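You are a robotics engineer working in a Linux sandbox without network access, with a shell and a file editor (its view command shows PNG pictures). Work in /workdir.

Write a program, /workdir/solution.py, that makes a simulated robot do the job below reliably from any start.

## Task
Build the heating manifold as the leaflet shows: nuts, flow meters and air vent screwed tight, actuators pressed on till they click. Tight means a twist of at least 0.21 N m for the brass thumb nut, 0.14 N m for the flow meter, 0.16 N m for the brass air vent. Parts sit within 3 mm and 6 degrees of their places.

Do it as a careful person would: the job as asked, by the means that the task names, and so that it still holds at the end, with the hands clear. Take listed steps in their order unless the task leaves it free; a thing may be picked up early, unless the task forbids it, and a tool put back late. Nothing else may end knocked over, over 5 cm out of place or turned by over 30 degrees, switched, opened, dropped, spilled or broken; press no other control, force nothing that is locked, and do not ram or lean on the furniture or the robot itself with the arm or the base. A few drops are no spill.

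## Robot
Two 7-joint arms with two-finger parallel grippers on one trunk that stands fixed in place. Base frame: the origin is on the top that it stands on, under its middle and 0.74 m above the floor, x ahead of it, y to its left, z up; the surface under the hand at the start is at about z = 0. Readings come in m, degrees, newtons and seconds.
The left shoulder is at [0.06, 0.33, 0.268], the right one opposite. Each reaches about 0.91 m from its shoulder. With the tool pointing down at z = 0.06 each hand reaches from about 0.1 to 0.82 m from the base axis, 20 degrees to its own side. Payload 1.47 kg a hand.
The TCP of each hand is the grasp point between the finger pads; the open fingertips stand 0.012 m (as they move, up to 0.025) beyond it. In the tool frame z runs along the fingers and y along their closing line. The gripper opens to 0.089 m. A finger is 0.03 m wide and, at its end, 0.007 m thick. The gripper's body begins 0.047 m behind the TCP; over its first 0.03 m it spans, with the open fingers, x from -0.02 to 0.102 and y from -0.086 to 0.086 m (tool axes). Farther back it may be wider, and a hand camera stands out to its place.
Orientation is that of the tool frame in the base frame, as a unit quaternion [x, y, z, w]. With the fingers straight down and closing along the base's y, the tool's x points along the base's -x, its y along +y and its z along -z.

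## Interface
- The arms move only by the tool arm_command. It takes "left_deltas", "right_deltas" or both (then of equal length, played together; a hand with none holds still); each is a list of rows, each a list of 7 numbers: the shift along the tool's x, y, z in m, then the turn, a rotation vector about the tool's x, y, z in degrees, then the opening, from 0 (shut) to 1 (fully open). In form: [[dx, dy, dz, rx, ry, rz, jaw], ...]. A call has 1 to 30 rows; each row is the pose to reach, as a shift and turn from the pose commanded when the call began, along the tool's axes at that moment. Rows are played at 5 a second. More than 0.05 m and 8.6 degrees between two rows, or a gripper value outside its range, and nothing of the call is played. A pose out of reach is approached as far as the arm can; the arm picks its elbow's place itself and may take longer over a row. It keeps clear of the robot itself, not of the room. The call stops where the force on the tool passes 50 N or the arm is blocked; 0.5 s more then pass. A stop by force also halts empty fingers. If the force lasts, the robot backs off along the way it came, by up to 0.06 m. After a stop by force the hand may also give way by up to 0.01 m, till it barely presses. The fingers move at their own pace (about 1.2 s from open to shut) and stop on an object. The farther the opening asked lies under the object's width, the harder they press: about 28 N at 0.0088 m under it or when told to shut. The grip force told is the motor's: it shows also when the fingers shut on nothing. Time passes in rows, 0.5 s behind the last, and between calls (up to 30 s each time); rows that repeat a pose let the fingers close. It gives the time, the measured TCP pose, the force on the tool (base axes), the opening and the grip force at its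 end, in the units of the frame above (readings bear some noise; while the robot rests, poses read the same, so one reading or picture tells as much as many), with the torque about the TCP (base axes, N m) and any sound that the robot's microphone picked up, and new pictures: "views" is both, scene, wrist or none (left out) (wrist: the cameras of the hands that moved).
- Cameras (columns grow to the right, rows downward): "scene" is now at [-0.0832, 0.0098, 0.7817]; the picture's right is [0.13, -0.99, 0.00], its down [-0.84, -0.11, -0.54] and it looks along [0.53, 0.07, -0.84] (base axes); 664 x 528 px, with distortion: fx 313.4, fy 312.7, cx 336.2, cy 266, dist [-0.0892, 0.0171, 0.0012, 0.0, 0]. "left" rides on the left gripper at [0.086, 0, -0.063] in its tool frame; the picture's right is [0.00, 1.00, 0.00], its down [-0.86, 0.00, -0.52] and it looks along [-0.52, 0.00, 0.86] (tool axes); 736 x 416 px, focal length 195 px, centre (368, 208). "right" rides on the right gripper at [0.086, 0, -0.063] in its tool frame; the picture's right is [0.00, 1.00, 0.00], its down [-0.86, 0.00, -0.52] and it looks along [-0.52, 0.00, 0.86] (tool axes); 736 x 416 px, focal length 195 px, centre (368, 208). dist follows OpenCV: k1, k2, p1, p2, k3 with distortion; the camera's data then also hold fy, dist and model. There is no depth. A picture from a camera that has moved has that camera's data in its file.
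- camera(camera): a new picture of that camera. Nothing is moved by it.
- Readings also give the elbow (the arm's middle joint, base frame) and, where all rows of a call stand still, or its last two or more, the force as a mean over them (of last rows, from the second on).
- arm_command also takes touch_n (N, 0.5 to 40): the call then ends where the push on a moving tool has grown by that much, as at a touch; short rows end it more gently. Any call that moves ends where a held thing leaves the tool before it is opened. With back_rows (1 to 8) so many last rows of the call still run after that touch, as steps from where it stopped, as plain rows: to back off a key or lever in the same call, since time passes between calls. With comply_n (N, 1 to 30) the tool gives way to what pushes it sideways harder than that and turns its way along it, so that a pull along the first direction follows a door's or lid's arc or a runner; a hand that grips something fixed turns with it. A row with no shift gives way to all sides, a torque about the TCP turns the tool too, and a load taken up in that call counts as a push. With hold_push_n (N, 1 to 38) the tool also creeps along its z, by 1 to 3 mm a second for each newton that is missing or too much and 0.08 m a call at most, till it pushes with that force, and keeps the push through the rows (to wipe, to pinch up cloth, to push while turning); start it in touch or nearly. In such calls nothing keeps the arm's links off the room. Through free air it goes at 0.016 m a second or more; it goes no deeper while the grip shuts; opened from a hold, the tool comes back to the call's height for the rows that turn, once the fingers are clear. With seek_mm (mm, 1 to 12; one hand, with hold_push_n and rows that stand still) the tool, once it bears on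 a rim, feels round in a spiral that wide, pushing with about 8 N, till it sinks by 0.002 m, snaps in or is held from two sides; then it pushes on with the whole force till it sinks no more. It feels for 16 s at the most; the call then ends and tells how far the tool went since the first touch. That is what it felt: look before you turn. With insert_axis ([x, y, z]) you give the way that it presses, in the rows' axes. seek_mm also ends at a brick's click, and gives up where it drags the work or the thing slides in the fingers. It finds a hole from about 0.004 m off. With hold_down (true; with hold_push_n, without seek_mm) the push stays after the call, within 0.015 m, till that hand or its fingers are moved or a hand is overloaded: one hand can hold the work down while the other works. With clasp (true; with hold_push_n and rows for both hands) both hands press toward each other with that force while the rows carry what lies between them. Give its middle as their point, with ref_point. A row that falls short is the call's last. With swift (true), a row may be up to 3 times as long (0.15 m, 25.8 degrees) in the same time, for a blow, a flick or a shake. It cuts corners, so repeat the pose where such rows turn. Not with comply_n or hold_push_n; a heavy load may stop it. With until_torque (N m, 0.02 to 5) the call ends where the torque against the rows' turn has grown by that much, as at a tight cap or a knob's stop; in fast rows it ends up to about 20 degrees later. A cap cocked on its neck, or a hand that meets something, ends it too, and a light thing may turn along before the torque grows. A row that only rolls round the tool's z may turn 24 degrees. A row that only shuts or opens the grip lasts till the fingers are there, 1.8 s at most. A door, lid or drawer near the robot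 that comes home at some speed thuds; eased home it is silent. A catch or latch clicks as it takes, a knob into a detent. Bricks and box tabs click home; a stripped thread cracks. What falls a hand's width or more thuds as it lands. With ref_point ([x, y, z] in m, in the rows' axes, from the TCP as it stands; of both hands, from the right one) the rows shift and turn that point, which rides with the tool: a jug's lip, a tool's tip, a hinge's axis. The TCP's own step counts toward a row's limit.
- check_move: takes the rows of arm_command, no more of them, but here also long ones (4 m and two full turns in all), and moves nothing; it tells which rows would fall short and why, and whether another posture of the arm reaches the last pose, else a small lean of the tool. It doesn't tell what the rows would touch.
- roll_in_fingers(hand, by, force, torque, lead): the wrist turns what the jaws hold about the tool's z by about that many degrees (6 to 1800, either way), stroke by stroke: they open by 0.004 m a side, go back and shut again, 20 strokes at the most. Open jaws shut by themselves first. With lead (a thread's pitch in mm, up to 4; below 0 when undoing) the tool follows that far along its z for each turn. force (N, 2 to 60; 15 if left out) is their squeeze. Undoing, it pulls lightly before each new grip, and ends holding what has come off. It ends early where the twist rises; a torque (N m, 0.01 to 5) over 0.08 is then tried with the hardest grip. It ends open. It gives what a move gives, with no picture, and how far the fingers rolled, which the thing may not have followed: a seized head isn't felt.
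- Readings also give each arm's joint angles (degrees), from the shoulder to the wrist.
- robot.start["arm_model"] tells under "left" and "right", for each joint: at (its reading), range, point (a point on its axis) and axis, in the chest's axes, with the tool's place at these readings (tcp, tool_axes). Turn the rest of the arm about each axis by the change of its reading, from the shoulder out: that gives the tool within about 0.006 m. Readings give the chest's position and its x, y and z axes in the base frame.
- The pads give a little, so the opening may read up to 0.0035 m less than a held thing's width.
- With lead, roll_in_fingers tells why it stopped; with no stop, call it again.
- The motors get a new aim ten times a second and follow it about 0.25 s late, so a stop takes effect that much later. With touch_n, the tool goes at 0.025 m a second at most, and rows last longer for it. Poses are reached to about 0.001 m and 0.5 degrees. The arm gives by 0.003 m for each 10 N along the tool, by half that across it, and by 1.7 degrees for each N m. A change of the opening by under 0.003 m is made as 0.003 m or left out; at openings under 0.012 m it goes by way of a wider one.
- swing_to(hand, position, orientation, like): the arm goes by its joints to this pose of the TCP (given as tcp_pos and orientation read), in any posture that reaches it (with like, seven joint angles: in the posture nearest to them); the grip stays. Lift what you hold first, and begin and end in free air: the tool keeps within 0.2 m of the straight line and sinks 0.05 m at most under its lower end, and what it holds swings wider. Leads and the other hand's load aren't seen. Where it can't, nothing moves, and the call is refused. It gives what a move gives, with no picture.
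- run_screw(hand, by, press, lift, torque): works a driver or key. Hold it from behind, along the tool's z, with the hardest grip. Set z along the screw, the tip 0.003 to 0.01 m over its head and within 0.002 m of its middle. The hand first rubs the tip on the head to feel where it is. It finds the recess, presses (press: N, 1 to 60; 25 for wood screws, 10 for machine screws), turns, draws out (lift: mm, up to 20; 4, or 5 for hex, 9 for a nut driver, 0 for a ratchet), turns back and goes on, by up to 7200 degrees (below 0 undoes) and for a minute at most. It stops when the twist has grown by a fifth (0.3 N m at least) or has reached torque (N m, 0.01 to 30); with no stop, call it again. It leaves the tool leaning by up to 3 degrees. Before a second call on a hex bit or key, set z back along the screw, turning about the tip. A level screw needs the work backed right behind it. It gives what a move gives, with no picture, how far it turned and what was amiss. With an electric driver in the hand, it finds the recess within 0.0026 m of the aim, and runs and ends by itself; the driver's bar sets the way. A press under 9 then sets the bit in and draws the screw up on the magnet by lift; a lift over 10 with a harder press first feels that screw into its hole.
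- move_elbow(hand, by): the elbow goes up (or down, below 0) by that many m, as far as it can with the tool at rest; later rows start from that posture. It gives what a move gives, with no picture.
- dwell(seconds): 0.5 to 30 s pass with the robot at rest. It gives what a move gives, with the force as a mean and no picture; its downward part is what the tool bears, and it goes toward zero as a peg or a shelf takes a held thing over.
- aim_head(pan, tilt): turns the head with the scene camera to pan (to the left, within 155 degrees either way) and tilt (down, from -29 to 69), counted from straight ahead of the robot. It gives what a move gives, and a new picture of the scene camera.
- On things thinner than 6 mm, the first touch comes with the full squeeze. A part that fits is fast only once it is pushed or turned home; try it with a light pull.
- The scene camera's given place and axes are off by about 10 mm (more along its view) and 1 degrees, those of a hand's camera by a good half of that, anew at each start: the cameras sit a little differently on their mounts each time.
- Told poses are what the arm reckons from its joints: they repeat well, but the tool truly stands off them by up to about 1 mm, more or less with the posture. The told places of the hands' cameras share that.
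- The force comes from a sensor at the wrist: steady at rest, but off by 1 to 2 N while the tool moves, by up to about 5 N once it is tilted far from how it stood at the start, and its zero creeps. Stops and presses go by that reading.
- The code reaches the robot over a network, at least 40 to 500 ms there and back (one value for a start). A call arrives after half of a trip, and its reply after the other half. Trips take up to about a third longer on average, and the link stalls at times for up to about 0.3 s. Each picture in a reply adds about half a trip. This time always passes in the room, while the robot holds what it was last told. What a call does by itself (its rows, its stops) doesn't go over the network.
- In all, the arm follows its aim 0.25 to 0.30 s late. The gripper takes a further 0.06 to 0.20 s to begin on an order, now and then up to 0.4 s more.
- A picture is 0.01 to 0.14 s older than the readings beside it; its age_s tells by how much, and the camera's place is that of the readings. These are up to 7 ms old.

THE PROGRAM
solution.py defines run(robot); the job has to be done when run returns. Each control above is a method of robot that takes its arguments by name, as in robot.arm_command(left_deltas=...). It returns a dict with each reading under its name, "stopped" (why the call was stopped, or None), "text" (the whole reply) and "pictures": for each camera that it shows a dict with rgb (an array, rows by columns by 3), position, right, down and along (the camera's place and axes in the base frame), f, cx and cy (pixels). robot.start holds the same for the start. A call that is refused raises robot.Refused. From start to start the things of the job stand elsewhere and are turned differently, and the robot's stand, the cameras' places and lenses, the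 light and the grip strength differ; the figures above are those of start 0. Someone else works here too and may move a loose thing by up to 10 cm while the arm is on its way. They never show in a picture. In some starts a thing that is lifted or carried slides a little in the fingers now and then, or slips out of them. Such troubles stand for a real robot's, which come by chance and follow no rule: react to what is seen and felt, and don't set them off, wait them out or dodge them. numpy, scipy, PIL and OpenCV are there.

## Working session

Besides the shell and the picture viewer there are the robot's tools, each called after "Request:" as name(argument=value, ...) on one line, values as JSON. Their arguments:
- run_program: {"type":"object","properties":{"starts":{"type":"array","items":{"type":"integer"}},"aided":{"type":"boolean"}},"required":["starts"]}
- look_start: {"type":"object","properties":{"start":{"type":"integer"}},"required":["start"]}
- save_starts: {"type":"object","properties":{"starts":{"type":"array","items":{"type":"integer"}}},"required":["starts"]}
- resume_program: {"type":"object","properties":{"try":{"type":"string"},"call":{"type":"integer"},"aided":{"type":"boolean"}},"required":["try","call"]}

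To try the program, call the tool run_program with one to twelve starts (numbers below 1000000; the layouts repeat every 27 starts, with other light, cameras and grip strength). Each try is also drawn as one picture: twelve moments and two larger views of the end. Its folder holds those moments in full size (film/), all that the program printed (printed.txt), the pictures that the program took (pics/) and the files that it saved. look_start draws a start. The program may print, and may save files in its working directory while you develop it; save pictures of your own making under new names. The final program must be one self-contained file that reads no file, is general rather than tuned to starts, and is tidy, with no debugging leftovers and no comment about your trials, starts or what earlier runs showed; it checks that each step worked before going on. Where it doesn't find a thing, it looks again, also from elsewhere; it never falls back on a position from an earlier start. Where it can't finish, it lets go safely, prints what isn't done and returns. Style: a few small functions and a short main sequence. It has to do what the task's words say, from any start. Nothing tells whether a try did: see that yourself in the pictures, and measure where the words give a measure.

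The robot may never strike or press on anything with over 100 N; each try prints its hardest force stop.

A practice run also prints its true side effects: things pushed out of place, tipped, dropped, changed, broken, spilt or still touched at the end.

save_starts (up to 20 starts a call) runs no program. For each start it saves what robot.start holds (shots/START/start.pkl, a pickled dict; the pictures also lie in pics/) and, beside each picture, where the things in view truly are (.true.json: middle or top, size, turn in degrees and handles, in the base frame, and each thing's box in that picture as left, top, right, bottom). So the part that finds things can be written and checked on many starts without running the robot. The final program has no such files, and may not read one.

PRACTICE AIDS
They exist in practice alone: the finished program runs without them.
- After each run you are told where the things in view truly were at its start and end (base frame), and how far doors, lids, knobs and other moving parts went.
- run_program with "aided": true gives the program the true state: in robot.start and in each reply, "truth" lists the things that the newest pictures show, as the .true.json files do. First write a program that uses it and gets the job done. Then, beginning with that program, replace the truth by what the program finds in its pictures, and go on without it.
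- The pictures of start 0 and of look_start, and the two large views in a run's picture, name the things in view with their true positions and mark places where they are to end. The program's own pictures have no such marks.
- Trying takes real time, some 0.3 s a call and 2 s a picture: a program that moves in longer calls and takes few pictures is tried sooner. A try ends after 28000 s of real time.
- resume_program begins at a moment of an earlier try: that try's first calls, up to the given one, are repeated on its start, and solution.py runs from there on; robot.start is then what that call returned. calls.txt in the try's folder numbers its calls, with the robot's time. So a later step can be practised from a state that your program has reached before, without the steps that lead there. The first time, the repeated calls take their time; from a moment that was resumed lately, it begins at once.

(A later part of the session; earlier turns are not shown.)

```bash
cd /workdir; cat dev/p4_plan.py
```

```text
# ---------------------------------------------------------------- grasps

# Where round parts can be held: the height on their axis, their width there, how far the fingertips should pass that
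# place and how far at least, the least and greatest slant of the tool (0 is from the part's top, 90 from its side), and
# how far that place may lie off the middle of the pads. A part is mounted from the first of its holds.
HOLDS = {
    "nut": [(9.7, 28, 5, -0.5, 0, 180, 10)],
    "collar": [(6.5, 30.6, 4.5, -2.5, 0, 180, 10)],
    "meter": [(21, 19, 4, 2, 0, 25, 0), (0, 25, 9, 4, 60, 120, 0), (7, 25, 9, 2, 25, 180, 10), (32, 19, 7, 3, 50, 110, 0),
              (49, 14, 6, 2, 50, 130, 10)],
    "vent": [(39, 30, 8, 4, 0, 25, 0), (12, 30, 12, 5, 60, 120, 0), (28, 30, 12, 3, 25, 180, 10), (44, 30, 12, 3, 50, 130, 0)],
    "actuator": [(38, 42, 9, 4, 0, 25, 0), (10, 42, 14, 5, 60, 120, 0), (22, 42, 14, 3, 25, 180, 10),
                 (38, 42, 14, 3, 50, 130, 0)],
    "red thermometer": [(26, 36, 6, -1, 0, 180, 10), (6, 7, 7, 5, 150, 180, 0)],
}
HOLDS["blue thermometer"] = HOLDS["red thermometer"]
DOWN = pointing_down(0)


class Grasp:
    """The tool's pose in a part's frame. `fits` says that the part can be mounted from it, `cost` how awkward it is."""

    def __init__(self, point, R, width, bite, least, fits, cost):
        self.pose = Pose(np.array(point) * MM - R[:, 2] * (fingertip(width * MM) - bite * MM), R)
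        self.width, self.leeway, self.fits, self.cost = width * MM, (bite - least) * MM, fits, cost
        self.sideways = R[2, 2] > -0.6

    def shallower(self, by):
        other = copy.copy(self)
        other.pose, other.leeway, other.cost = self.pose.back(by), self.leeway - by, self.cost + 4 * by / MM
        other.fits = self.fits and (other.leeway > 2 * MM or by < 0.5 * MM)
        return other


def grasps(kind, up, fitting=False):
    """The ways to hold a part, or only those that it can be mounted from; `up` is given in the part's frame."""
    found = round_grasps(kind, up, fitting) if kind in ROUND else beam_grasps(kind)
    return [grasp for grasp in found if grasp.fits or not fitting]


def round_grasps(kind, up, fitting):
    lean, facing = round(angle(up, Z)), np.degrees(np.arctan2(up[1], up[0]))
    slants = {0, 12, 24} if fitting else {0, 180} | {lean + more for more in (-42, -33, -24, -12, 0, 12, 24, 33, 42)}
    length = SHAPES[kind].corners[:, 2].max() / MM
    flat = length < 35
    steepest = 54 if "thermometer" in kind else 25 if fitting or lean < 8 or not flat else -1
    for rank, (height, width, bite, least, low, high, off) in enumerate(HOLDS[kind]):
        for slant, roll, flip in itertools.product(slants, range(0, 360, 15), (0, 180)):
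            R = spin(Z, facing + roll) @ spin(Y, slant) @ DOWN @ spin(Z, flip)
            if low <= slant <= high and not (flip and slant in (0, 180)) and (R[:, 2] @ up < -0.69 or fitting):
                for aside in {0, -off, off}:
                    fits = slant <= steepest and not rank and not aside
                    cost = 1.3 * slant if fits else 25 * rank + flip / 9 + abs(aside) + 0.3 * abs(slant - 90 * (not flat))
                    cost += 1.2 * max(0, slant - 48) * (kind in RINGS)
                    yield Grasp(Z * height + R[:, 0] * aside, R, width, bite, least, fits, cost)
    for roll, flip in itertools.product(range(0, 360, 10), (0, 180)) if not flat else ():
        yield Grasp(Z * length / 2, spin(Z, facing + roll) @ spin(X, 90) @ spin(Z, flip), length, 9, 2, False, 90)


def beam_grasps(kind):
    if kind == "strap":
        holds = [(x, 5, roll, 0, 20, 5.5, -1) for x in range(-60, 61, 15) for roll in (0, 180)]
        holds += [(x, 5, roll, 0, 10, 7, 3) for x in (-30, 30) for roll in (-90, 90)]
    else:
        holds = [(x, 0, roll, 0, 32, 10, -4) for x in range(-45, 46, 15) for roll in (0, 180)]
        holds += [(0, 25, 0, turn, 16 if kind == "red bar" else 25, 4.5, 1.5) for turn in (0, 90)]
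        holds += [(x, -3.5, roll, 0, 69, 13, 5) for x in (0, -12, 12, -25, 25) for roll in (-90, 90)]
    for (x, z, roll, turn, width, bite, least), slant, flip in itertools.product(holds, (0, -15, 15, -28, 28, -40, 40), (0, 180)):
        R = spin(X, roll) @ spin(Z, turn) @ spin(Y, slant) @ DOWN @ spin(Z, flip)
        fits = roll == 0 and abs(slant) < 30 and abs(x) < 50
        cost = 0.7 * abs(x) + abs(slant) + 120 * (z > 20)
        yield Grasp([x, 0, z], R, width, bite, least, fits, cost)
        if kind == "strap" and abs(slant) > 20:  # the corners of slanted fingers reach deep enough to carry it
            yield Grasp([x, 0, z], R, width, bite, least - 4, False, cost + 20)


def hand_for(tool, width, spare):
    return Thing("hand", tool, hand_shape(round(width, 3), round(min(width + spare, FULL_OPEN), 3)))


def gap_between(mover, points):
    """How near the points come to the moving thing, up to 20 mm."""
    points = points[np.linalg.norm(points - mover.middle, axis=1) < mover.shape.reach + 20 * MM]
    return mover.distance(points).min(initial=20 * MM)


class Bench:
    """What is known of the bench: the fixed things, the base, and the parts, loose or mounted (by their seats)."""

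    def __init__(self, base):
        self.origin, self.base, self.robot = base, Thing("base", base), Thing("robot", Pose())
        self.loose, self.doubted, self.mounted, self.fast = [], [], {}, set()
        self.fixed = [self.robot, Thing("fixtures", base), Thing("leaflet", base @ Pose([0.127, 0, -0.006], spin(Y, 30)))]
        self.low, self.high = np.array([0.0, base.p[1] - 0.59]), base.p[:2] + [0.27, 0.59]

    def on_plate(self, points, margin=0.0):
        return (np.abs(self.base.pose.local(points)[..., :2]) < np.array([0.085, 0.15]) + margin).all(-1)

    def ground(self, points, margin=0.0):
        x, y, _ = np.moveaxis(self.origin.local(points), -1, 0)
        on_mat = (x > -0.2 - margin) & (np.abs(y) < 0.43 + margin)
        return np.select([self.on_plate(points, margin), on_mat, np.abs(y) < 0.573 + margin], [PLATE_TOP, MAT_TOP, 0.0], -MM)

    def floors(self, grid):
        ground = self.ground(grid)
        return [(z, ground == z) for z in np.unique(ground) if z >= 0]

    def in_the_way(self, thing):
        """Whether a loose thing lies on the plate, or where the ends of the bars stand out over it."""
        x, y, _ = np.abs(self.base.pose.local(thing.corners)).T
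        return self.on_plate(thing.middle) or ((x < 0.072) & (y < 0.166)).any()

    def due(self, kinds):
        """The loose things that may be taken next for a part of these kinds; what lies in the way comes first."""
        blocking = list(filter(self.in_the_way, self.loose))
        foreign = [thing for thing in blocking if thing.kind not in kinds]
        return foreign or blocking or [thing for thing in self.loose if thing.kind in kinds]

    def mount(self, seat, lengthwise=0.0):
        """Notes that a part is on this seat: at its final place if it is fast, else where it rests."""
        place = self.place_of(seat, JOINTS[seat.kind].rest * (seat not in self.fast))
        self.mounted[seat] = Thing(seat.kind, place @ Pose(X * lengthwise))
        self.mounted[seat].mounted = True

    def unmount(self, seat, *loose):
        """Notes that the seat is empty and these things are loose. Straps have to come off before a bar is set anew."""
        del self.mounted[seat]
        self.fast.discard(seat)
        self.loose += loose
        for strap in [other for other in self.mounted if other.kind == "strap" and seat.kind in BARS]:
            self.unmount(strap, self.mounted[strap].moved())

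    @property
    def assembly(self):
        return [self.base, *self.mounted.values()]

    def place_of(self, seat, above=0.0):
        """The pose of a part on this seat, or so many mm above it."""
        support = next(thing for thing in self.assembly if thing.kind == seat.support)
        return support.pose @ Pose(np.array([seat.x, seat.y, seat.z + above]) * MM, spin(Z, seat.turn))

    def others(self, *but):
        return [thing for thing in self.fixed + self.assembly + self.loose + self.doubted if thing not in but]

    def obstacles(self, near, reach, *but):
        points = np.vstack([thing.corners for thing in self.others(*but)])
        return points[np.linalg.norm((points - near)[:, :2], axis=1) < reach]

    def headroom(self, thing):
        corners = thing.corners
        return (corners[:, 2] - self.ground(corners, 3 * MM)).min()

    def missing(self, arms=()):
        known = self.loose + self.assembly + [arm.held for arm in arms if arm.held]
        counts = {kind: count - sum(thing.kind == kind for thing in known) for kind, count in PARTS.items()}
        return {kind: count for kind, count in counts.items() if count > 0}


def cheapest(options, *surcharges):
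    """Yields the (cost, ...) options, cheapest first. Each surcharge is worked out only when needed; None rules an option out."""
    queue = [(option[0], k, 0) for k, option in enumerate(options)]
    heapq.heapify(queue)
    while queue:
        cost, k, stage = heapq.heappop(queue)
        if stage == len(surcharges):
            yield (cost, *options[k][1:])
        elif (extra := surcharges[stage](*options[k][1:])) is not None:
            heapq.heappush(queue, (cost + extra, k, stage + 1))


def crowding(gap):
    """The cost of passing this near to something; None where it would be pushed hard."""
    return None if gap < -1.5 * MM else 2.2 * max(0.0, 6 - gap / MM) ** 2


def plan_pick(bench, thing, arms, *but):
    """The best (cost, arm, grasp, spare opening) to take a loose thing with, or None."""
    points, options = bench.obstacles(thing.middle, 0.25, thing, *but), []
    for full, spare in itertools.product(grasps(thing.kind, thing.pose.R[2]), (0.016, 0.009)):
        tool = thing.pose @ full.pose
        tilt, half = angle(tool.axis, -Z), full.width / 2
        if tilt < (60 if thing.kind in BARS else 46):
            tips = tool([[x * MM, y, fingertip(full.width)] for x in range(-15, 16, 5)
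                         for y in np.outer((-1, 1), (half, half + spare / 2 + 7 * MM)).flat])
            grasp = full.shallower(max(0.0, (bench.ground(tips, 3 * MM) + 1.8 * MM - tips[:, 2]).max() / -tool.axis[2]))
            tool = thing.pose @ grasp.pose
            for arm in arms if grasp.leeway >= 0 and clear_of_robot(tool) else ():
                if arm.kinematics.within_reach(tool):
                    options.append((grasp.cost + tilt + arm.effort(tool) + 70 * (not grasp.fits) + 12 * (spare < 0.01),
                                    arm, grasp, spare))

    def awkwardness(arm, grasp, spare):
        hand = hand_for(thing.pose @ grasp.pose, grasp.width, spare)
        return crowding(gap_between(hand, points)) if bench.headroom(hand) > MM else None

    def detour(arm, grasp, _):
        if (strain := arm.strain(thing.pose @ grasp.pose, 0.07)) is not None:
            return strain + 60 * (grasp.sideways and not grasp.fits and not passable(thing.kind, grasp))

    return next(cheapest(options, awkwardness, detour), None)


def plan_next(bench, wanted, arms):
    """Which loose thing to take, and its plan: the easiest of the wanted ones, or a neighbour that hems one of them in."""
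    options = [(plan[0], thing, plan) for thing in wanted if (plan := plan_pick(bench, thing, arms))]
    if all(cost > 240 for cost, _, _ in options):
        for thing, other in itertools.product(wanted, bench.loose):
            if other not in wanted and thing.distance(other.corners).min() < 0.03:
                if (freed := plan_pick(bench, thing, arms, other)) and (plan := plan_pick(bench, other, arms)):
                    options.append((freed[0] + 0.3 * plan[0] + 70, other, plan))
    return min(options, key=lambda option: option[0], default=(0, None, None))[1:]


def plan_push(bench, thing, arms):
    """For a thing that cannot be gripped where it lies: the arm, and where its shut fingers begin and end a push; or None."""
    points, options = bench.obstacles(thing.middle, 0.3), []
    standing = bench.obstacles(thing.middle, 0.35, *bench.loose)
    inward = (bench.origin([-0.15, 0, 0]) - thing.middle) * [1, 1, 0]
    for veer, heading, lean, arm in itertools.product(range(-80, 81, 20), range(0, 360, 30), (0, -20, 20, -35), arms):
        way, R = unit(spin(Z, veer) @ inward), pointing_down(heading, lean)
        behind = next(by for by in np.arange(0.02, 0.3, 0.002) if thing.distance(thing.middle - by * way) > 0.022)
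        begin = Pose(thing.middle - behind * way - fingertip(0) * R[:, 2], R)
        if clear_of_robot(begin) and arm.kinematics.within_reach(begin):
            cost = abs(veer) + abs(lean) + 30 * abs(R[:, 0] @ way) + arm.effort(begin)
            options += [(cost, arm, begin, 0.06 * way), (cost + 60, arm, begin, 0.035 * way)]

    def low(begin, stroke):
        room = min(bench.headroom(hand_for(pose, 0, 0)) for pose in (begin, begin.shifted(stroke)))
        return begin.shifted(Z * (2.5 * MM - room))

    def room(arm, begin, stroke):
        hands = [hand_for(low(begin, stroke).shifted(share * stroke), 0, 0) for share in np.linspace(0, 1, 5)]
        return crowding(min(gap_between(hands[0], points), *(gap_between(hand, standing) - 2 * MM for hand in hands[1:])))

    for _, arm, begin, stroke in cheapest(options, room, lambda arm, begin, stroke: arm.strain(low(begin, stroke), 0.06),
                                          lambda arm, begin, stroke: arm.strain(low(begin, stroke).shifted(stroke), 0.04)):
        return arm, low(begin, stroke), low(begin, stroke).shifted(stroke)
    return None


def plan_approach(bench, arm, place, tool, width, turns, *but):
    """Of the given turns of a part at this place, the pose that suits the hand best; `tool` is in the part's frame."""
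    points, options = bench.obstacles(place.p, 0.25, *but), []
    for turn in turns:
        goal = place @ Pose(R=spin(Z, turn))
        options.append((arm.effort(goal @ tool), goal))

    def awkwardness(goal):
        hand = hand_for(goal @ tool, width, 0.010)
        return crowding(gap_between(hand, points)) if bench.headroom(hand) > MM else None

    for _, goal in cheapest(options, awkwardness, lambda goal: arm.strain(goal @ tool, 0.06)):
        return goal
    raise Trouble(f"there is no room for the {arm.side} hand")


def plan_laying_down(bench, arm):
    """A pose for the held part on the mat, in the open and near the middle. A ring is set down so that it falls flat."""
    points, ring, options = bench.obstacles(bench.origin.p, 1), arm.held.kind in RINGS, []
    spots = bench.origin([[x, y, 0.03] for x in np.arange(-0.165, 0.07, 0.02) for y in np.arange(-0.4, 0.41, 0.02)])
    taken = cKDTree(points[:, :2])
    for heading, lean in itertools.product(range(0, 360, 45 if ring else 15), range(-44, 45, 11) if ring else [0]):
        thing = arm.held.at(Pose(R=pointing_down(heading, lean)) @ arm.held.pose)
        footprint = (thing.corners - thing.middle)[::len(thing.corners) // 40, :2]
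        room = taken.query(spots[:, None, :2] + footprint)[0].min(1)
        costs = 1500 * np.maximum(0, 0.06 - room) + 40 * np.abs(spots[:, 1]) + 1000 * bench.on_plate(spots)
        for k in np.argsort(costs)[:12]:
            laid = (lowered if ring else at_rest)(thing.moved(shift=spots[k] - thing.middle), bench.ground)
            slant = 3 * max(15, angle(laid.pose.axis, Z)) * ring + abs(lean)
            options.append((costs[k] + slant + arm.effort(laid.pose @ arm.held.pose.inv()), laid))

    def awkwardness(thing):
        hand = hand_for(thing.pose @ arm.held.pose.inv(), arm.width, 0.012)
        cost = crowding(min(gap_between(hand, points), gap_between(thing, points) - 4 * MM))
        return (500 if cost is None else cost) + 1000 * bench.in_the_way(thing) + 1000 * (bench.headroom(hand) < -2 * MM)

    for _, thing in cheapest(options, awkwardness, lambda thing: arm.strain(thing.pose @ arm.held.pose.inv(), 0.06)):
        return thing
    raise Trouble(f"there is no room to lay the {arm.held.kind} down")


def taking_grasps(kind, giving, width):
    """The grasps, best first, from which a part can be mounted and that leave room for the hand that gives it."""
    points = hand_for(giving, width, 0.012).corners
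    options = [(grasp.cost + 20 * abs(grasp.pose.R[:, 1] @ giving.R[:, 1]), grasp) for grasp in grasps(kind, -giving.axis, True)]
    options = sorted(options, key=lambda option: option[0])[:120]
    room = lambda grasp: crowding(gap_between(hand_for(grasp.pose, grasp.width, 0.014), points) + 1.5 * MM)
    return (grasp for cost, grasp in cheapest(options, room) if cost < 90)


def passable(kind, grasp):
    return grasp.sideways and kind not in RINGS and next(taking_grasps(kind, grasp.pose, grasp.width), None) is not None


def plan_handover(bench, giver, taker):
    """The taker's grasp, and the part's pose in the air where both hands can meet."""
    part, giving, options = giver.held, hand_for(giver.held.pose.inv(), giver.width, 0.012), []
    for rank, grasp in enumerate(itertools.islice(taking_grasps(part.kind, giving.pose, giver.width), 6)):
        between = unit(grasp.pose.axis - giving.pose.axis)
        below = grasp.pose.axis + giving.pose.axis
        below = unit(below if np.linalg.norm(below) > 0.3 else np.cross(between, giving.pose.R[:, 1]))
        axes = np.array([np.cross(between, below), between, below])
        movers = [part.at(Pose()), giving, hand_for(grasp.pose, grasp.width, 0.014)]
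        for roll, x in itertools.product((0, -15, 15, -30, 30, 180), (0.27, 0.33, 0.40)):
            R = spin(Y, roll) @ np.diag([-giver.sign, giver.sign, -1.0]) @ axes
            options.append((4 * rank + abs(roll) / 4 + 60 * x, grasp,
                            Pose([x, 0, 0.12] - R @ (grasp.pose.p + giving.pose.p) / 2, R), movers))

    def raised(pose, movers):
        return pose.shifted(Z * max(lift_needed(bench, mover.at(pose @ mover.pose)) for mover in movers))

    def strain(grasp, pose, movers):
        pose = raised(pose, movers)
        costs = giver.strain(pose @ giving.pose, 0.08), taker.strain(pose @ grasp.pose, 0.07)
        return None if None in costs else sum(costs)

    for _, grasp, pose, movers in cheapest(options, strain):
        return grasp, raised(pose, movers)
    raise Trouble(f"the {part.kind} cannot be passed to the other hand")


def lift_needed(bench, mover, *but):
    """How far the thing has to rise to stand well clear over everything beneath it."""
    corners = mover.corners
    points = bench.obstacles(mover.middle, mover.shape.reach + 0.02, bench.robot, *but)
    cells = lambda p: (np.floor(p[:, :2] / 0.015) @ [1000, 1]).astype(int) + 100000
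    tops = np.full(200000, PLATE_TOP)
    for offset in (dx + dy for dx in (-1000, 0, 1000) for dy in (-1, 0, 1)):
        np.maximum.at(tops, cells(points) + offset, points[:, 2])
    return max(0.0, (tops[cells(corners)] + 0.02 - corners[:, 2]).max())


def clear_height(bench, arm, goal):
    """How high the TCP has to pass for the hand and its load to stay over everything on the way to the goal."""
    if np.linalg.norm((goal.p - arm.aim.p)[:2]) < 0.02 and np.linalg.norm(rotvec(arm.aim.R.T @ goal.R)) < 0.3:
        return 0.0
    sweep = np.vstack([arm.bulk() @ pose.R.T for pose in (arm.aim, goal)])
    low = sweep[sweep[:, 2] < sweep[:, 2].min() + 0.08]
    way = cKDTree([pose.p[:2] for pose in arm.through(*arm.route(goal))])
    points = bench.obstacles(goal.p, 2, bench.robot)
    beneath = way.query(points[:, :2])[0] < np.linalg.norm(low[:, :2], axis=1).max() + 0.02
    return points[beneath, 2].max(initial=PLATE_TOP) + 0.025 - low[:, 2].min()


def plan_overhead(arm, point, headings=range(0, 360, 15)):
    """A pose in which the hand points down at the point, turned as little as may be."""
    poses = [(lean, Pose(point, pointing_down(heading, lean))) for heading in headings for lean in (0, -25, 25)]
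    for _, pose in cheapest([(arm.effort(pose) + abs(lean), pose) for lean, pose in poses],
                            lambda pose: arm.strain(pose.back(0.1))):
        return pose.back(0.03)
    return arm.aim


def plan_views(bench, arm, thing, tool):
    """Two tool poses to look at the thing from: one to a side of the way to the grasp (a beam is seen abreast), one on it."""
    upright, along = turn_onto(tool.axis, -Z) @ tool.R, thing.pose.R[:, 0]
    beam = thing.kind in BARS or stranded(thing) and not thing.mounted
    abreast = [pointing_down(np.degrees(np.arctan2(along[1], along[0])) + turn) for turn in (-90, 90) if beam]
    abreast.sort(key=lambda R: arm.effort(Pose(tool.p, R)) + (arm.strain(Pose(tool.p, R).back(0.1)) or 0))

    def first_reached(offsets, *preferred):
        for R, (x, y) in itertools.product((*preferred, upright, tool.R), offsets):
            view = Pose(thing.middle + R @ [x, y, -0.1], R)
            view = view.shifted(Z * lift_needed(bench, hand_for(view, FULL_OPEN, 0)))
            if arm.strain(view) is not None:
                return [view]
        return []

    aside = first_reached([(-0.1, 0), (-0.05, 0.08), (-0.05, -0.08), (0.05, 0), (0, 0.05), (0, -0.05)], *abreast)
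    return aside + (first_reached([(0, 0)]) or [tool.back(0.07)])
```

```bash
cd /workdir; cat dev/p0_head.py dev/p1_shapes.py
```

```text
"""Builds the heating manifold of the leaflet with two arms, guided by the hand cameras.

The parts are found by fitting simple shapes to the pictures. Seat by seat, in the leaflet's order, a part is picked (and
passed to the other hand if it lay on its side), felt down onto its seat, inspected, and screwed tight or pressed till it
clicks. A step that does not work out raises Trouble; the robot then empties its hands, looks again and tries anew.
The job itself and the main sequence stand at the end of the file.
"""
import collections
import contextlib
import copy
import functools
import heapq
import itertools

import cv2
import numpy as np
from scipy.spatial import cKDTree
from scipy.spatial.transform import Rotation

MM = 0.001
X, Y, Z = np.eye(3)
FULL_OPEN = 0.0888


class Trouble(Exception):
    """A step did not work out; whoever catches this looks again and tries anew."""


# ---------------------------------------------------------------- poses

def unit(v):
    return v / (np.linalg.norm(v, axis=-1, keepdims=True) + 1e-12)


def spin(axis, degrees):
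    return cv2.Rodrigues(unit(np.asarray(axis, float)) * np.radians(degrees))[0]


def rotvec(R):
    return Rotation.from_matrix(R).as_rotvec()


def angle(a, b):
    return np.degrees(np.arccos(np.clip(unit(a) @ unit(b), -1, 1)))


def turn_onto(a, b):
    """The shortest turn that takes direction a to direction b."""
    axis = np.cross(a, b)
    if np.linalg.norm(axis) < 1e-9:
        axis = np.cross(a, X if abs(unit(a)[0]) < 0.9 else Y)
    return spin(axis, angle(a, b))


class Pose:
    def __init__(self, p=(0, 0, 0), R=np.eye(3)):
        self.p, self.R = np.array(p, float), np.array(R, float)

    def __matmul__(self, other):
        return Pose(self.p + self.R @ other.p, self.R @ other.R)

    def __call__(self, points):
        return np.asarray(points) @ self.R.T + self.p

    def inv(self):
        return Pose(-self.R.T @ self.p, self.R.T)

    def local(self, points):
        return (np.asarray(points) - self.p) @ self.R

    def shifted(self, by):
        return Pose(self.p + by, self.R)

    def nudged(self, step):
        """Shifted by step[:3] and turned by the rotation vector step[3:], both in its own axes."""
        return self @ Pose(step[:3], cv2.Rodrigues(np.array(step[3:], float))[0])

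    def back(self, by):
        return self.shifted(-by * self.axis)

    def step_to(self, other):
        return np.r_[self.local(other.p), rotvec(self.R.T @ other.R)]

    @property
    def axis(self):
        return self.R[:, 2]


def pointing_down(heading, lean=0.0):
    """Tool axes. At heading 0 the camera is on the robot's side; a lean above 0 lowers the camera."""
    return spin(Z, heading) @ spin(Y, -lean).T @ np.diag([-1.0, 1.0, -1.0])


# ---------------------------------------------------------------- shapes (given in mm, kept in m)

class Round:
    """A piece turned about an upright axis; `bore` hollows it and `taper` is its radius at the top."""

    def __init__(self, look, bottom, top, radius, taper=None, bore=0.0, x=0.0, y=0.0):
        self.look, self.centre = look, np.array([x, y, 0]) * MM
        self.bottom, self.top, self.bore = bottom * MM, top * MM, bore * MM
        self.radii = np.array([radius, taper or radius]) * MM
        self.flat = top - bottom < 0.5

    def circle(self, radius, z, spacing):
        count = max(8, int(2 * np.pi * radius / spacing))
        a = np.arange(count) * 2 * np.pi / count
        out = np.stack([np.cos(a), np.sin(a), 0 * a], 1)
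        return self.centre + out * radius + Z * z, out

    def creases(self, spacing):
        rims = [(self.radii[1], self.top)] + [(self.radii[0], self.bottom)] * (not self.flat)
        rims += [(self.bore, z) for _, z in rims if self.bore]
        return [(p, np.cross(Z, out)) for p, out in (self.circle(r, z, spacing) for r, z in rims)]

    def limbs(self, eye, spacing):
        if self.top - self.bottom < 4 * MM:
            return []
        count = max(2, int((self.top - self.bottom) / spacing))
        share = (np.arange(count)[:, None] + 0.5) / count
        dx, dy = (eye - self.centre)[:2]
        half = np.arccos(min(1.0, self.radii[0] / (np.hypot(dx, dy) + 1e-9)))
        found = []
        for a in np.arctan2(dy, dx) + np.array([half, -half]):
            low, high = (np.array([r * np.cos(a), r * np.sin(a), z]) for r, z in zip(self.radii, (self.bottom, self.top)))
            found.append((self.centre + low + share * (high - low), np.tile(unit(high - low), (count, 1))))
        return found

    def skin(self, spacing):
        found = []
        count = int(np.ceil((self.top - self.bottom) / spacing)) * (not self.flat)
        for share in (np.arange(count) + 0.5) / max(count, 1):
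            radius = self.radii @ [1 - share, share]
            p, out = self.circle(radius, self.bottom + share * (self.top - self.bottom), spacing)
            found.append((p, out, 2 * np.pi * radius * (self.top - self.bottom) / count / len(p)))
        for outer, z, way in [(self.radii[1], self.top, Z), (self.radii[0], self.bottom, -Z)][:2 - self.flat]:
            count = int(np.ceil((outer - self.bore) / spacing))
            for radius in self.bore + (np.arange(count) + 0.5) / count * (outer - self.bore):
                p, out = self.circle(radius, z, spacing)
                found.append((p, 0 * out + way, 2 * np.pi * radius * (outer - self.bore) / count / len(p)))
        return found

    def span(self, start, way, radius):
        s = start[:, :2] - self.centre[:2]
        a, b = (way[:, :2] ** 2).sum(1) + 1e-18, (s * way[:, :2]).sum(1)
        root = np.sqrt(np.maximum(b * b - a * ((s * s).sum(1) - radius ** 2), 0))
        return (-b - root) / a, (-b + root) / a

    def cuts(self, start, way, slack):
        """Which of the segments from start to start + way pass through this piece."""
        if self.flat:
            return np.zeros(len(start), bool)
        enter, leave = self.span(start, way, self.radii.min() - slack)
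        t = (np.array([[self.bottom + slack], [self.top - slack]]) - start[:, 2]) / (way[:, 2] + 1e-12)
        enter, leave = np.maximum(np.maximum(enter, t.min(0)), 0), np.minimum(np.minimum(leave, t.max(0)), 1)
        if not self.bore:
            return enter < leave
        inner = self.span(start, way, self.bore + slack)
        return (enter < leave) & ((enter < inner[0]) | (leave > inner[1]))

    def distance(self, points):
        out = np.linalg.norm((points - self.centre)[..., :2], axis=-1) - self.radii.max()
        over = np.abs(points[..., 2] - (self.top + self.bottom) / 2) - (self.top - self.bottom) / 2
        return np.hypot(np.maximum(out, 0), np.maximum(over, 0)) + np.minimum(np.maximum(out, over), 0)


class Block:
    """A box; one without thickness is a printed patch. Only sharp ones are fitted by their edges."""

    def __init__(self, look, xs, ys, zs, sharp=True):
        self.look, self.sharp = look, sharp
        self.low, self.high = np.sort([xs, ys, zs], axis=1).T * MM
        self.size = self.high - self.low

    def grid(self, axes, spacing):
        """Points spread along the given axes, at both ends of the others."""
        ticks = []
        for k in range(3):
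            count = max(1, int(round(self.size[k] / spacing)))
            spread = self.low[k] + (np.arange(count) + 0.5) / count * self.size[k]
            ticks.append(spread if k in axes else np.unique([self.low[k], self.high[k]]))
        return np.stack(np.meshgrid(*ticks), -1).reshape(-1, 3)

    def creases(self, spacing):
        lines = [(self.grid([k], spacing), k) for k in range(3) if self.size[k] > 2.5 * MM and self.sharp]
        return [(p, 0 * p + np.eye(3)[k]) for p, k in lines]

    def limbs(self, eye, spacing):
        return []

    def skin(self, spacing):
        found = []
        for k in range(3):
            across = [j for j in range(3) if j != k]
            if self.size[across].min() > 0:
                p = self.grid(across, spacing)
                side = np.sign(p[:, [k]] - (self.low + self.high)[k] / 2) if self.size[k] else np.sign(p[:, [k]])
                found.append((p, side * np.eye(3)[k], self.size[across].prod() * (1 + bool(self.size[k])) / len(p)))
        return found

    def cuts(self, start, way, slack):
        if self.size.min() <= 2 * slack:
            return np.zeros(len(start), bool)
        t = (np.array([self.low + slack, self.high - slack])[:, None] - start) / (way + 1e-12)
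        return np.maximum(t.min(0).max(1), 0) < np.minimum(t.max(0).min(1), 1)

    def distance(self, points):
        out = np.abs(points - (self.low + self.high) / 2) - self.size / 2
        return np.linalg.norm(np.maximum(out, 0), axis=-1) + np.minimum(out.max(-1), 0)


class Shape:
    """Pieces in one frame; a later piece covers the skin of an earlier one."""

    def __init__(self, *pieces, spacing=3.0):
        self.pieces, self.spacing = pieces, spacing * MM
        self.creases = [line for piece in pieces for line in piece.creases(self.spacing)]
        points, normals, areas, looks = [], [], [], []
        for k, piece in enumerate(pieces):
            for p, n, area in piece.skin(1.4 * self.spacing):
                bare = np.ones(len(p), bool)
                for j, other in enumerate(pieces):
                    if j != k:
                        bare &= other.distance(p + n * 0.3 * MM * (j < k)) > 0.1 * MM * (j > k)
                points.append(p[bare])
                normals.append(n[bare])
                areas += [area] * bare.sum()
                looks += [piece.look] * bare.sum()
        self.points, self.normals = np.vstack(points), np.vstack(normals)
        self.areas, self.looks = np.array(areas), np.array(looks)
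        self.corners = np.vstack([self.points] + [p for p, _ in self.creases])
        self.middle = (self.corners.min(0) + self.corners.max(0)) / 2
        self.reach = np.linalg.norm(self.corners - self.middle, axis=1).max()

    def hides(self, points, eye, slack=0.3 * MM):
        return np.any([piece.cuts(points, eye - points, slack) for piece in self.pieces if piece.look != "clear"], 0)

    def distance(self, points):
        return np.min([piece.distance(points) for piece in self.pieces], 0)

    def upper_side(self, pose):
        """The skin that shows from above in this pose: its points, their shares of it, and their looks."""
        shares = self.areas * (self.normals @ pose.R[2])
        shown = (shares > 0.3 * self.areas) & ~self.hides(self.points, pose.local(Z))
        return pose(self.points[shown]), shares[shown] / shares[shown].sum(), self.looks[shown]

    def outline(self, eye):
        """Points and directions of the edges that show from the eye."""
        lines = self.creases + [line for piece in self.pieces for line in piece.limbs(eye, self.spacing)]
        points, tangents = (np.vstack(part) for part in zip(*lines))
        shown = ~self.hides(points, eye)
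        return points[shown], tangents[shown]


def bar_shape(colour):
    """Along x lies the bar, with the thermometer well at +x; z points up from its axis."""
    pieces = [Block("steel", (-142, 142), (-16, 16), (-12, 12)), Block("steel", (-142, 142), (-12, 12), (-16, 16)),
              Block("steel", (-142, 142), (-14.3, 14.3), (-14.3, 14.3), sharp=False),
              Round("brass", 16, 37, 9, bore=4, x=WELL), Round("brass", 16, 19, 14, x=VENT_PORT)]
    pieces.append(Round("brass", 19, 28, 6.5, x=VENT_PORT) if colour == "red" else Round("brass", 19, 25, 9, x=VENT_PORT))
    for x in PORTS:
        pieces += [Round("brass", -38, -16, 10, x=x), Round("brass", 16, 19, 14, x=x)]
        pieces.append(Round("brass", 19, 31, 8, x=x) if colour == "red" else Round("brass", 19, 31, 12.5, x=x))
    for s in (-1, 1):
        pieces += [Block("brass", (142 * s, 155 * s), (-14, 14), (-12, 12), sharp=False),
                   Block(colour, (-70, 70), (16 * s, 16 * s), (-6, 6)),
                   Block(colour, (105 * s, 109 * s), (-13, 13), (16.3, 16.3))]
        pieces += [Block(colour, (105 * s, 109 * s), (y, y), (-12, 12)) for y in (-16.3, 16.3)]
    return Shape(*pieces, spacing=5)


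def base_shape():
    """The origin is the middle of the plate's top."""
    pieces = [Block("plate", (-85, 85), (-150, 150), (-6, 0))]
    for s, colour in ((1, "red"), (-1, "blue")):
        pieces += [Block(colour, (69 * s, 81 * s), (-70, 70), (0.2, 0.2)), Block(colour, (7 * s, 21 * s), (-25, 25), (0.2, 0.2)),
                   Block("steel", (-71, 71), (78 * s, 98 * s), (0, 31), sharp=False), Round("steel", 31, 90, 3, y=STUD * s)]
        pieces += [Block("steel", (x, x + 6), (78 * s, 98 * s), (31, 50), sharp=False) for x in (-67.5, -28.5, 22.5, 61.5)]
    return Shape(*pieces, spacing=5)


def thermometer_shape(colour):
    return Shape(Round("steel", 0, 21, 3.5), Round(colour, 21, 31, 18), Round("white", 31, 31, 15.2))


def fingertip(opening):
    """How far the fingertips stand beyond the TCP: they swing on 55 mm links."""
    return np.sqrt(0.055 ** 2 - (opening / 2 - 0.009) ** 2) - 0.030


@functools.cache
def hand_shape(width, opening):
    """The hand with its camera, and the room that its fingers sweep between the two openings."""
    tip, inner, outer = fingertip(width) / MM, width / 2 / MM, opening / 2 / MM
    pieces = [Block("white", (-34, 34), (-54, 54), (-100, -47)), Round("white", -240, -100, 45)]
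    for s in (-1, 1):
        pieces += [Block("black", (-half, half), (s * inner, s * (outer + thick)), (tip - far, tip - near))
                   for half, thick, near, far in ((15, 7, 0, 14), (15, 12, 14, 42), (16, 22, 42, 56),
                                                  (12, 36, 56, 66), (12, 50, 66, 85))]
    return Shape(*pieces, Block("clear", (34, 102), (-30, 30), (-90, -47)), spacing=6)


def fixtures_shape():
    """What is fixed to the bench around the base: rests for the bars, pegs for the thermometers, and a label."""
    rests = [Block("wood", (x - 8, x + 8), (y - 28, y + 28), (-6, 20)) for x in (-88, 88) for y in (244, 334)]
    pegs = [Round("wood", -6, 20, 11, x=70, y=y) for y in (-292, -362)]
    return Shape(*rests, *pegs, Block("white", (265, 305), (-410, -245), (-7, -5)))


PORTS, WELL, VENT_PORT, STUD = (-50, 0, 50), 127, -127, 88
MAT_TOP, PLATE_TOP = 0.009, 0.015
SHAPES = {
    "base": base_shape(),
    "stripes": Shape(*(piece for piece in base_shape().pieces if piece.look in ("red", "blue"))),
    "fixtures": fixtures_shape(),
    "leaflet": Shape(Block("white", (0, 150), (-214, 214), (-10, 305)), spacing=8),
    "robot": Shape(Round("black", 0, 400, 32), Round("black", 0, 12, 55), *(Round("white", 0, top, radius, x=60, y=y)
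                   for y in (-330, 330) for top, radius in ((12, 66), (330, 50))),
                   *(Block("white", (-40, 20), (y - 30, y + 30), (0, 70)) for y in (-330, 330)), spacing=8),
    "red bar": bar_shape("red"),
    "blue bar": bar_shape("blue"),
    "strap": Shape(Block("steel", (-66, 66), (-10, 10), (0, 10)), Block("steel", (-66, -62), (-10, 10), (-5, 0), False),
                   Block("steel", (62, 66), (-10, 10), (-5, 0), False), Round("black", 10, 10, 4)),
    "nut": Shape(Round("brass", 0, 5.5, 7), Round("brass", 5.5, 14, 14), Round("black", 14, 14, 2.5),
                 Round("black", 0, 0.6, 2.8)),
    "meter": Shape(Round("brass", 0, 15, 12.5), Round("black", 15, 27, 9.5), Round("clear", 27, 62, 7)),
    "collar": Shape(Round("red", 0, 13, 15.3, bore=9.8)),
    "vent": Shape(Round("brass", 0, 14, 11.5), Round("brass", 14, 47, 15), Round("black", 47, 56, 4.2)),
    "actuator": Shape(Round("grey", 0, 8.2, 17.8, bore=12.5), Round("white", 8.2, 31, 21), Round("grey", 7.5, 8.2, 12.5),
                      Round("grey", 31, 34.2, 21), Round("white", 34.2, 45.5, 21), Round("white", 45.5, 50, 21, 17),
                      Round("blue", 50, 51, 9.2)),
    "red thermometer": thermometer_shape("red"),
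    "blue thermometer": thermometer_shape("blue"),
}

PARTS = {"red bar": 1, "blue bar": 1, "strap": 2, "nut": 2, "meter": 3, "collar": 3, "vent": 1, "actuator": 3,
         "red thermometer": 1, "blue thermometer": 1}
BARS = ("red bar", "blue bar")
ROUND = set(PARTS) - {*BARS, "strap"}
RINGS = ("nut", "collar")

# The ways in which a thing can rest, each with the headings that look different.
UPRIGHT, UPSIDE_DOWN, AROUND, LEANING = (np.eye(3), [0]), (spin(Y, 180), [0]), range(0, 360, 20), 35
RESTS = {"base": [UPRIGHT], "strap": [(np.eye(3), range(0, 180, 6))],
         "nut": [UPRIGHT, (spin(Y, LEANING), AROUND[::2])], "collar": [UPRIGHT, (spin(Y, LEANING), AROUND[::2])],
         "meter": [UPRIGHT, (spin(Y, 97), AROUND)], "vent": [UPRIGHT, (spin(Y, 90), AROUND)],
         "actuator": [UPRIGHT, UPSIDE_DOWN, (spin(Y, 90), AROUND)]}
for colour in ("red", "blue"):
    RESTS[colour + " bar"] = [(spin(X, roll), range(0, 360, 5)) for roll in (0, 90, -90)]
    RESTS[colour + " thermometer"] = [UPRIGHT, (spin(Y, 53), AROUND[::2]), UPSIDE_DOWN]

# Further ways in which a part may lie once it has gone astray. A strap on its back is not looked for: only
# touch tells it from an upright one.
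ON_EDGE = (spin(Y, 90), AROUND[::2])
TUMBLED = {"nut": [UPSIDE_DOWN, ON_EDGE], "collar": [ON_EDGE],
           "red thermometer": [ON_EDGE], "blue thermometer": [ON_EDGE],
           "strap": [(spin(X, 90), range(0, 360, 6)), (spin(X, 180), [])]}
PROPPED = dict.fromkeys(BARS, [(spin(X, roll), range(0, 360, 5)) for roll in (45, 135, 180)])


# ---------------------------------------------------------------- the leaflet

Seat = collections.namedtuple("Seat", "kind support x y z turn", defaults=[0])
LEAFLET = [
    [Seat("red bar", "base", 45, 0, 46, -90), Seat("blue bar", "base", -45, 0, 46, -90)],
    [Seat("strap", "base", 0, y, 62.5) for y in (STUD, -STUD)],
    [Seat("nut", "base", 0, y, 72.5) for y in (STUD, -STUD)],
    [Seat("meter", "red bar", x, 0, 20) for x in PORTS],
    [Seat("collar", "red bar", x, 0, 34.5) for x in PORTS],
    [Seat("vent", "red bar", VENT_PORT, 0, 20)],
    [Seat("actuator", "blue bar", x, 0, 20) for x in PORTS],
    [Seat(colour + " thermometer", colour + " bar", WELL, 0, 18) for colour in ("red", "blue")],
]

# How a part goes on: the heights (mm) over its final place at which it meets the rim of its seat and at which it
# rests once it has slid on; for a thread, the pitch (mm) and the twist (N m) that counts as tight.
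Joint = collections.namedtuple("Joint", "rim rest pitch tight", defaults=[0, 0, 0])
JOINTS = {"red bar": Joint(20), "blue bar": Joint(20), "strap": Joint(25.5), "nut": Joint(15.5, 5.5, 1.0, 0.21),
          "meter": Joint(10, 5, 1.5, 0.14), "collar": Joint(48), "vent": Joint(10, 5, 1.5, 0.16), "actuator": Joint(10, 2),
          "red thermometer": Joint(19), "blue thermometer": Joint(19)}
```

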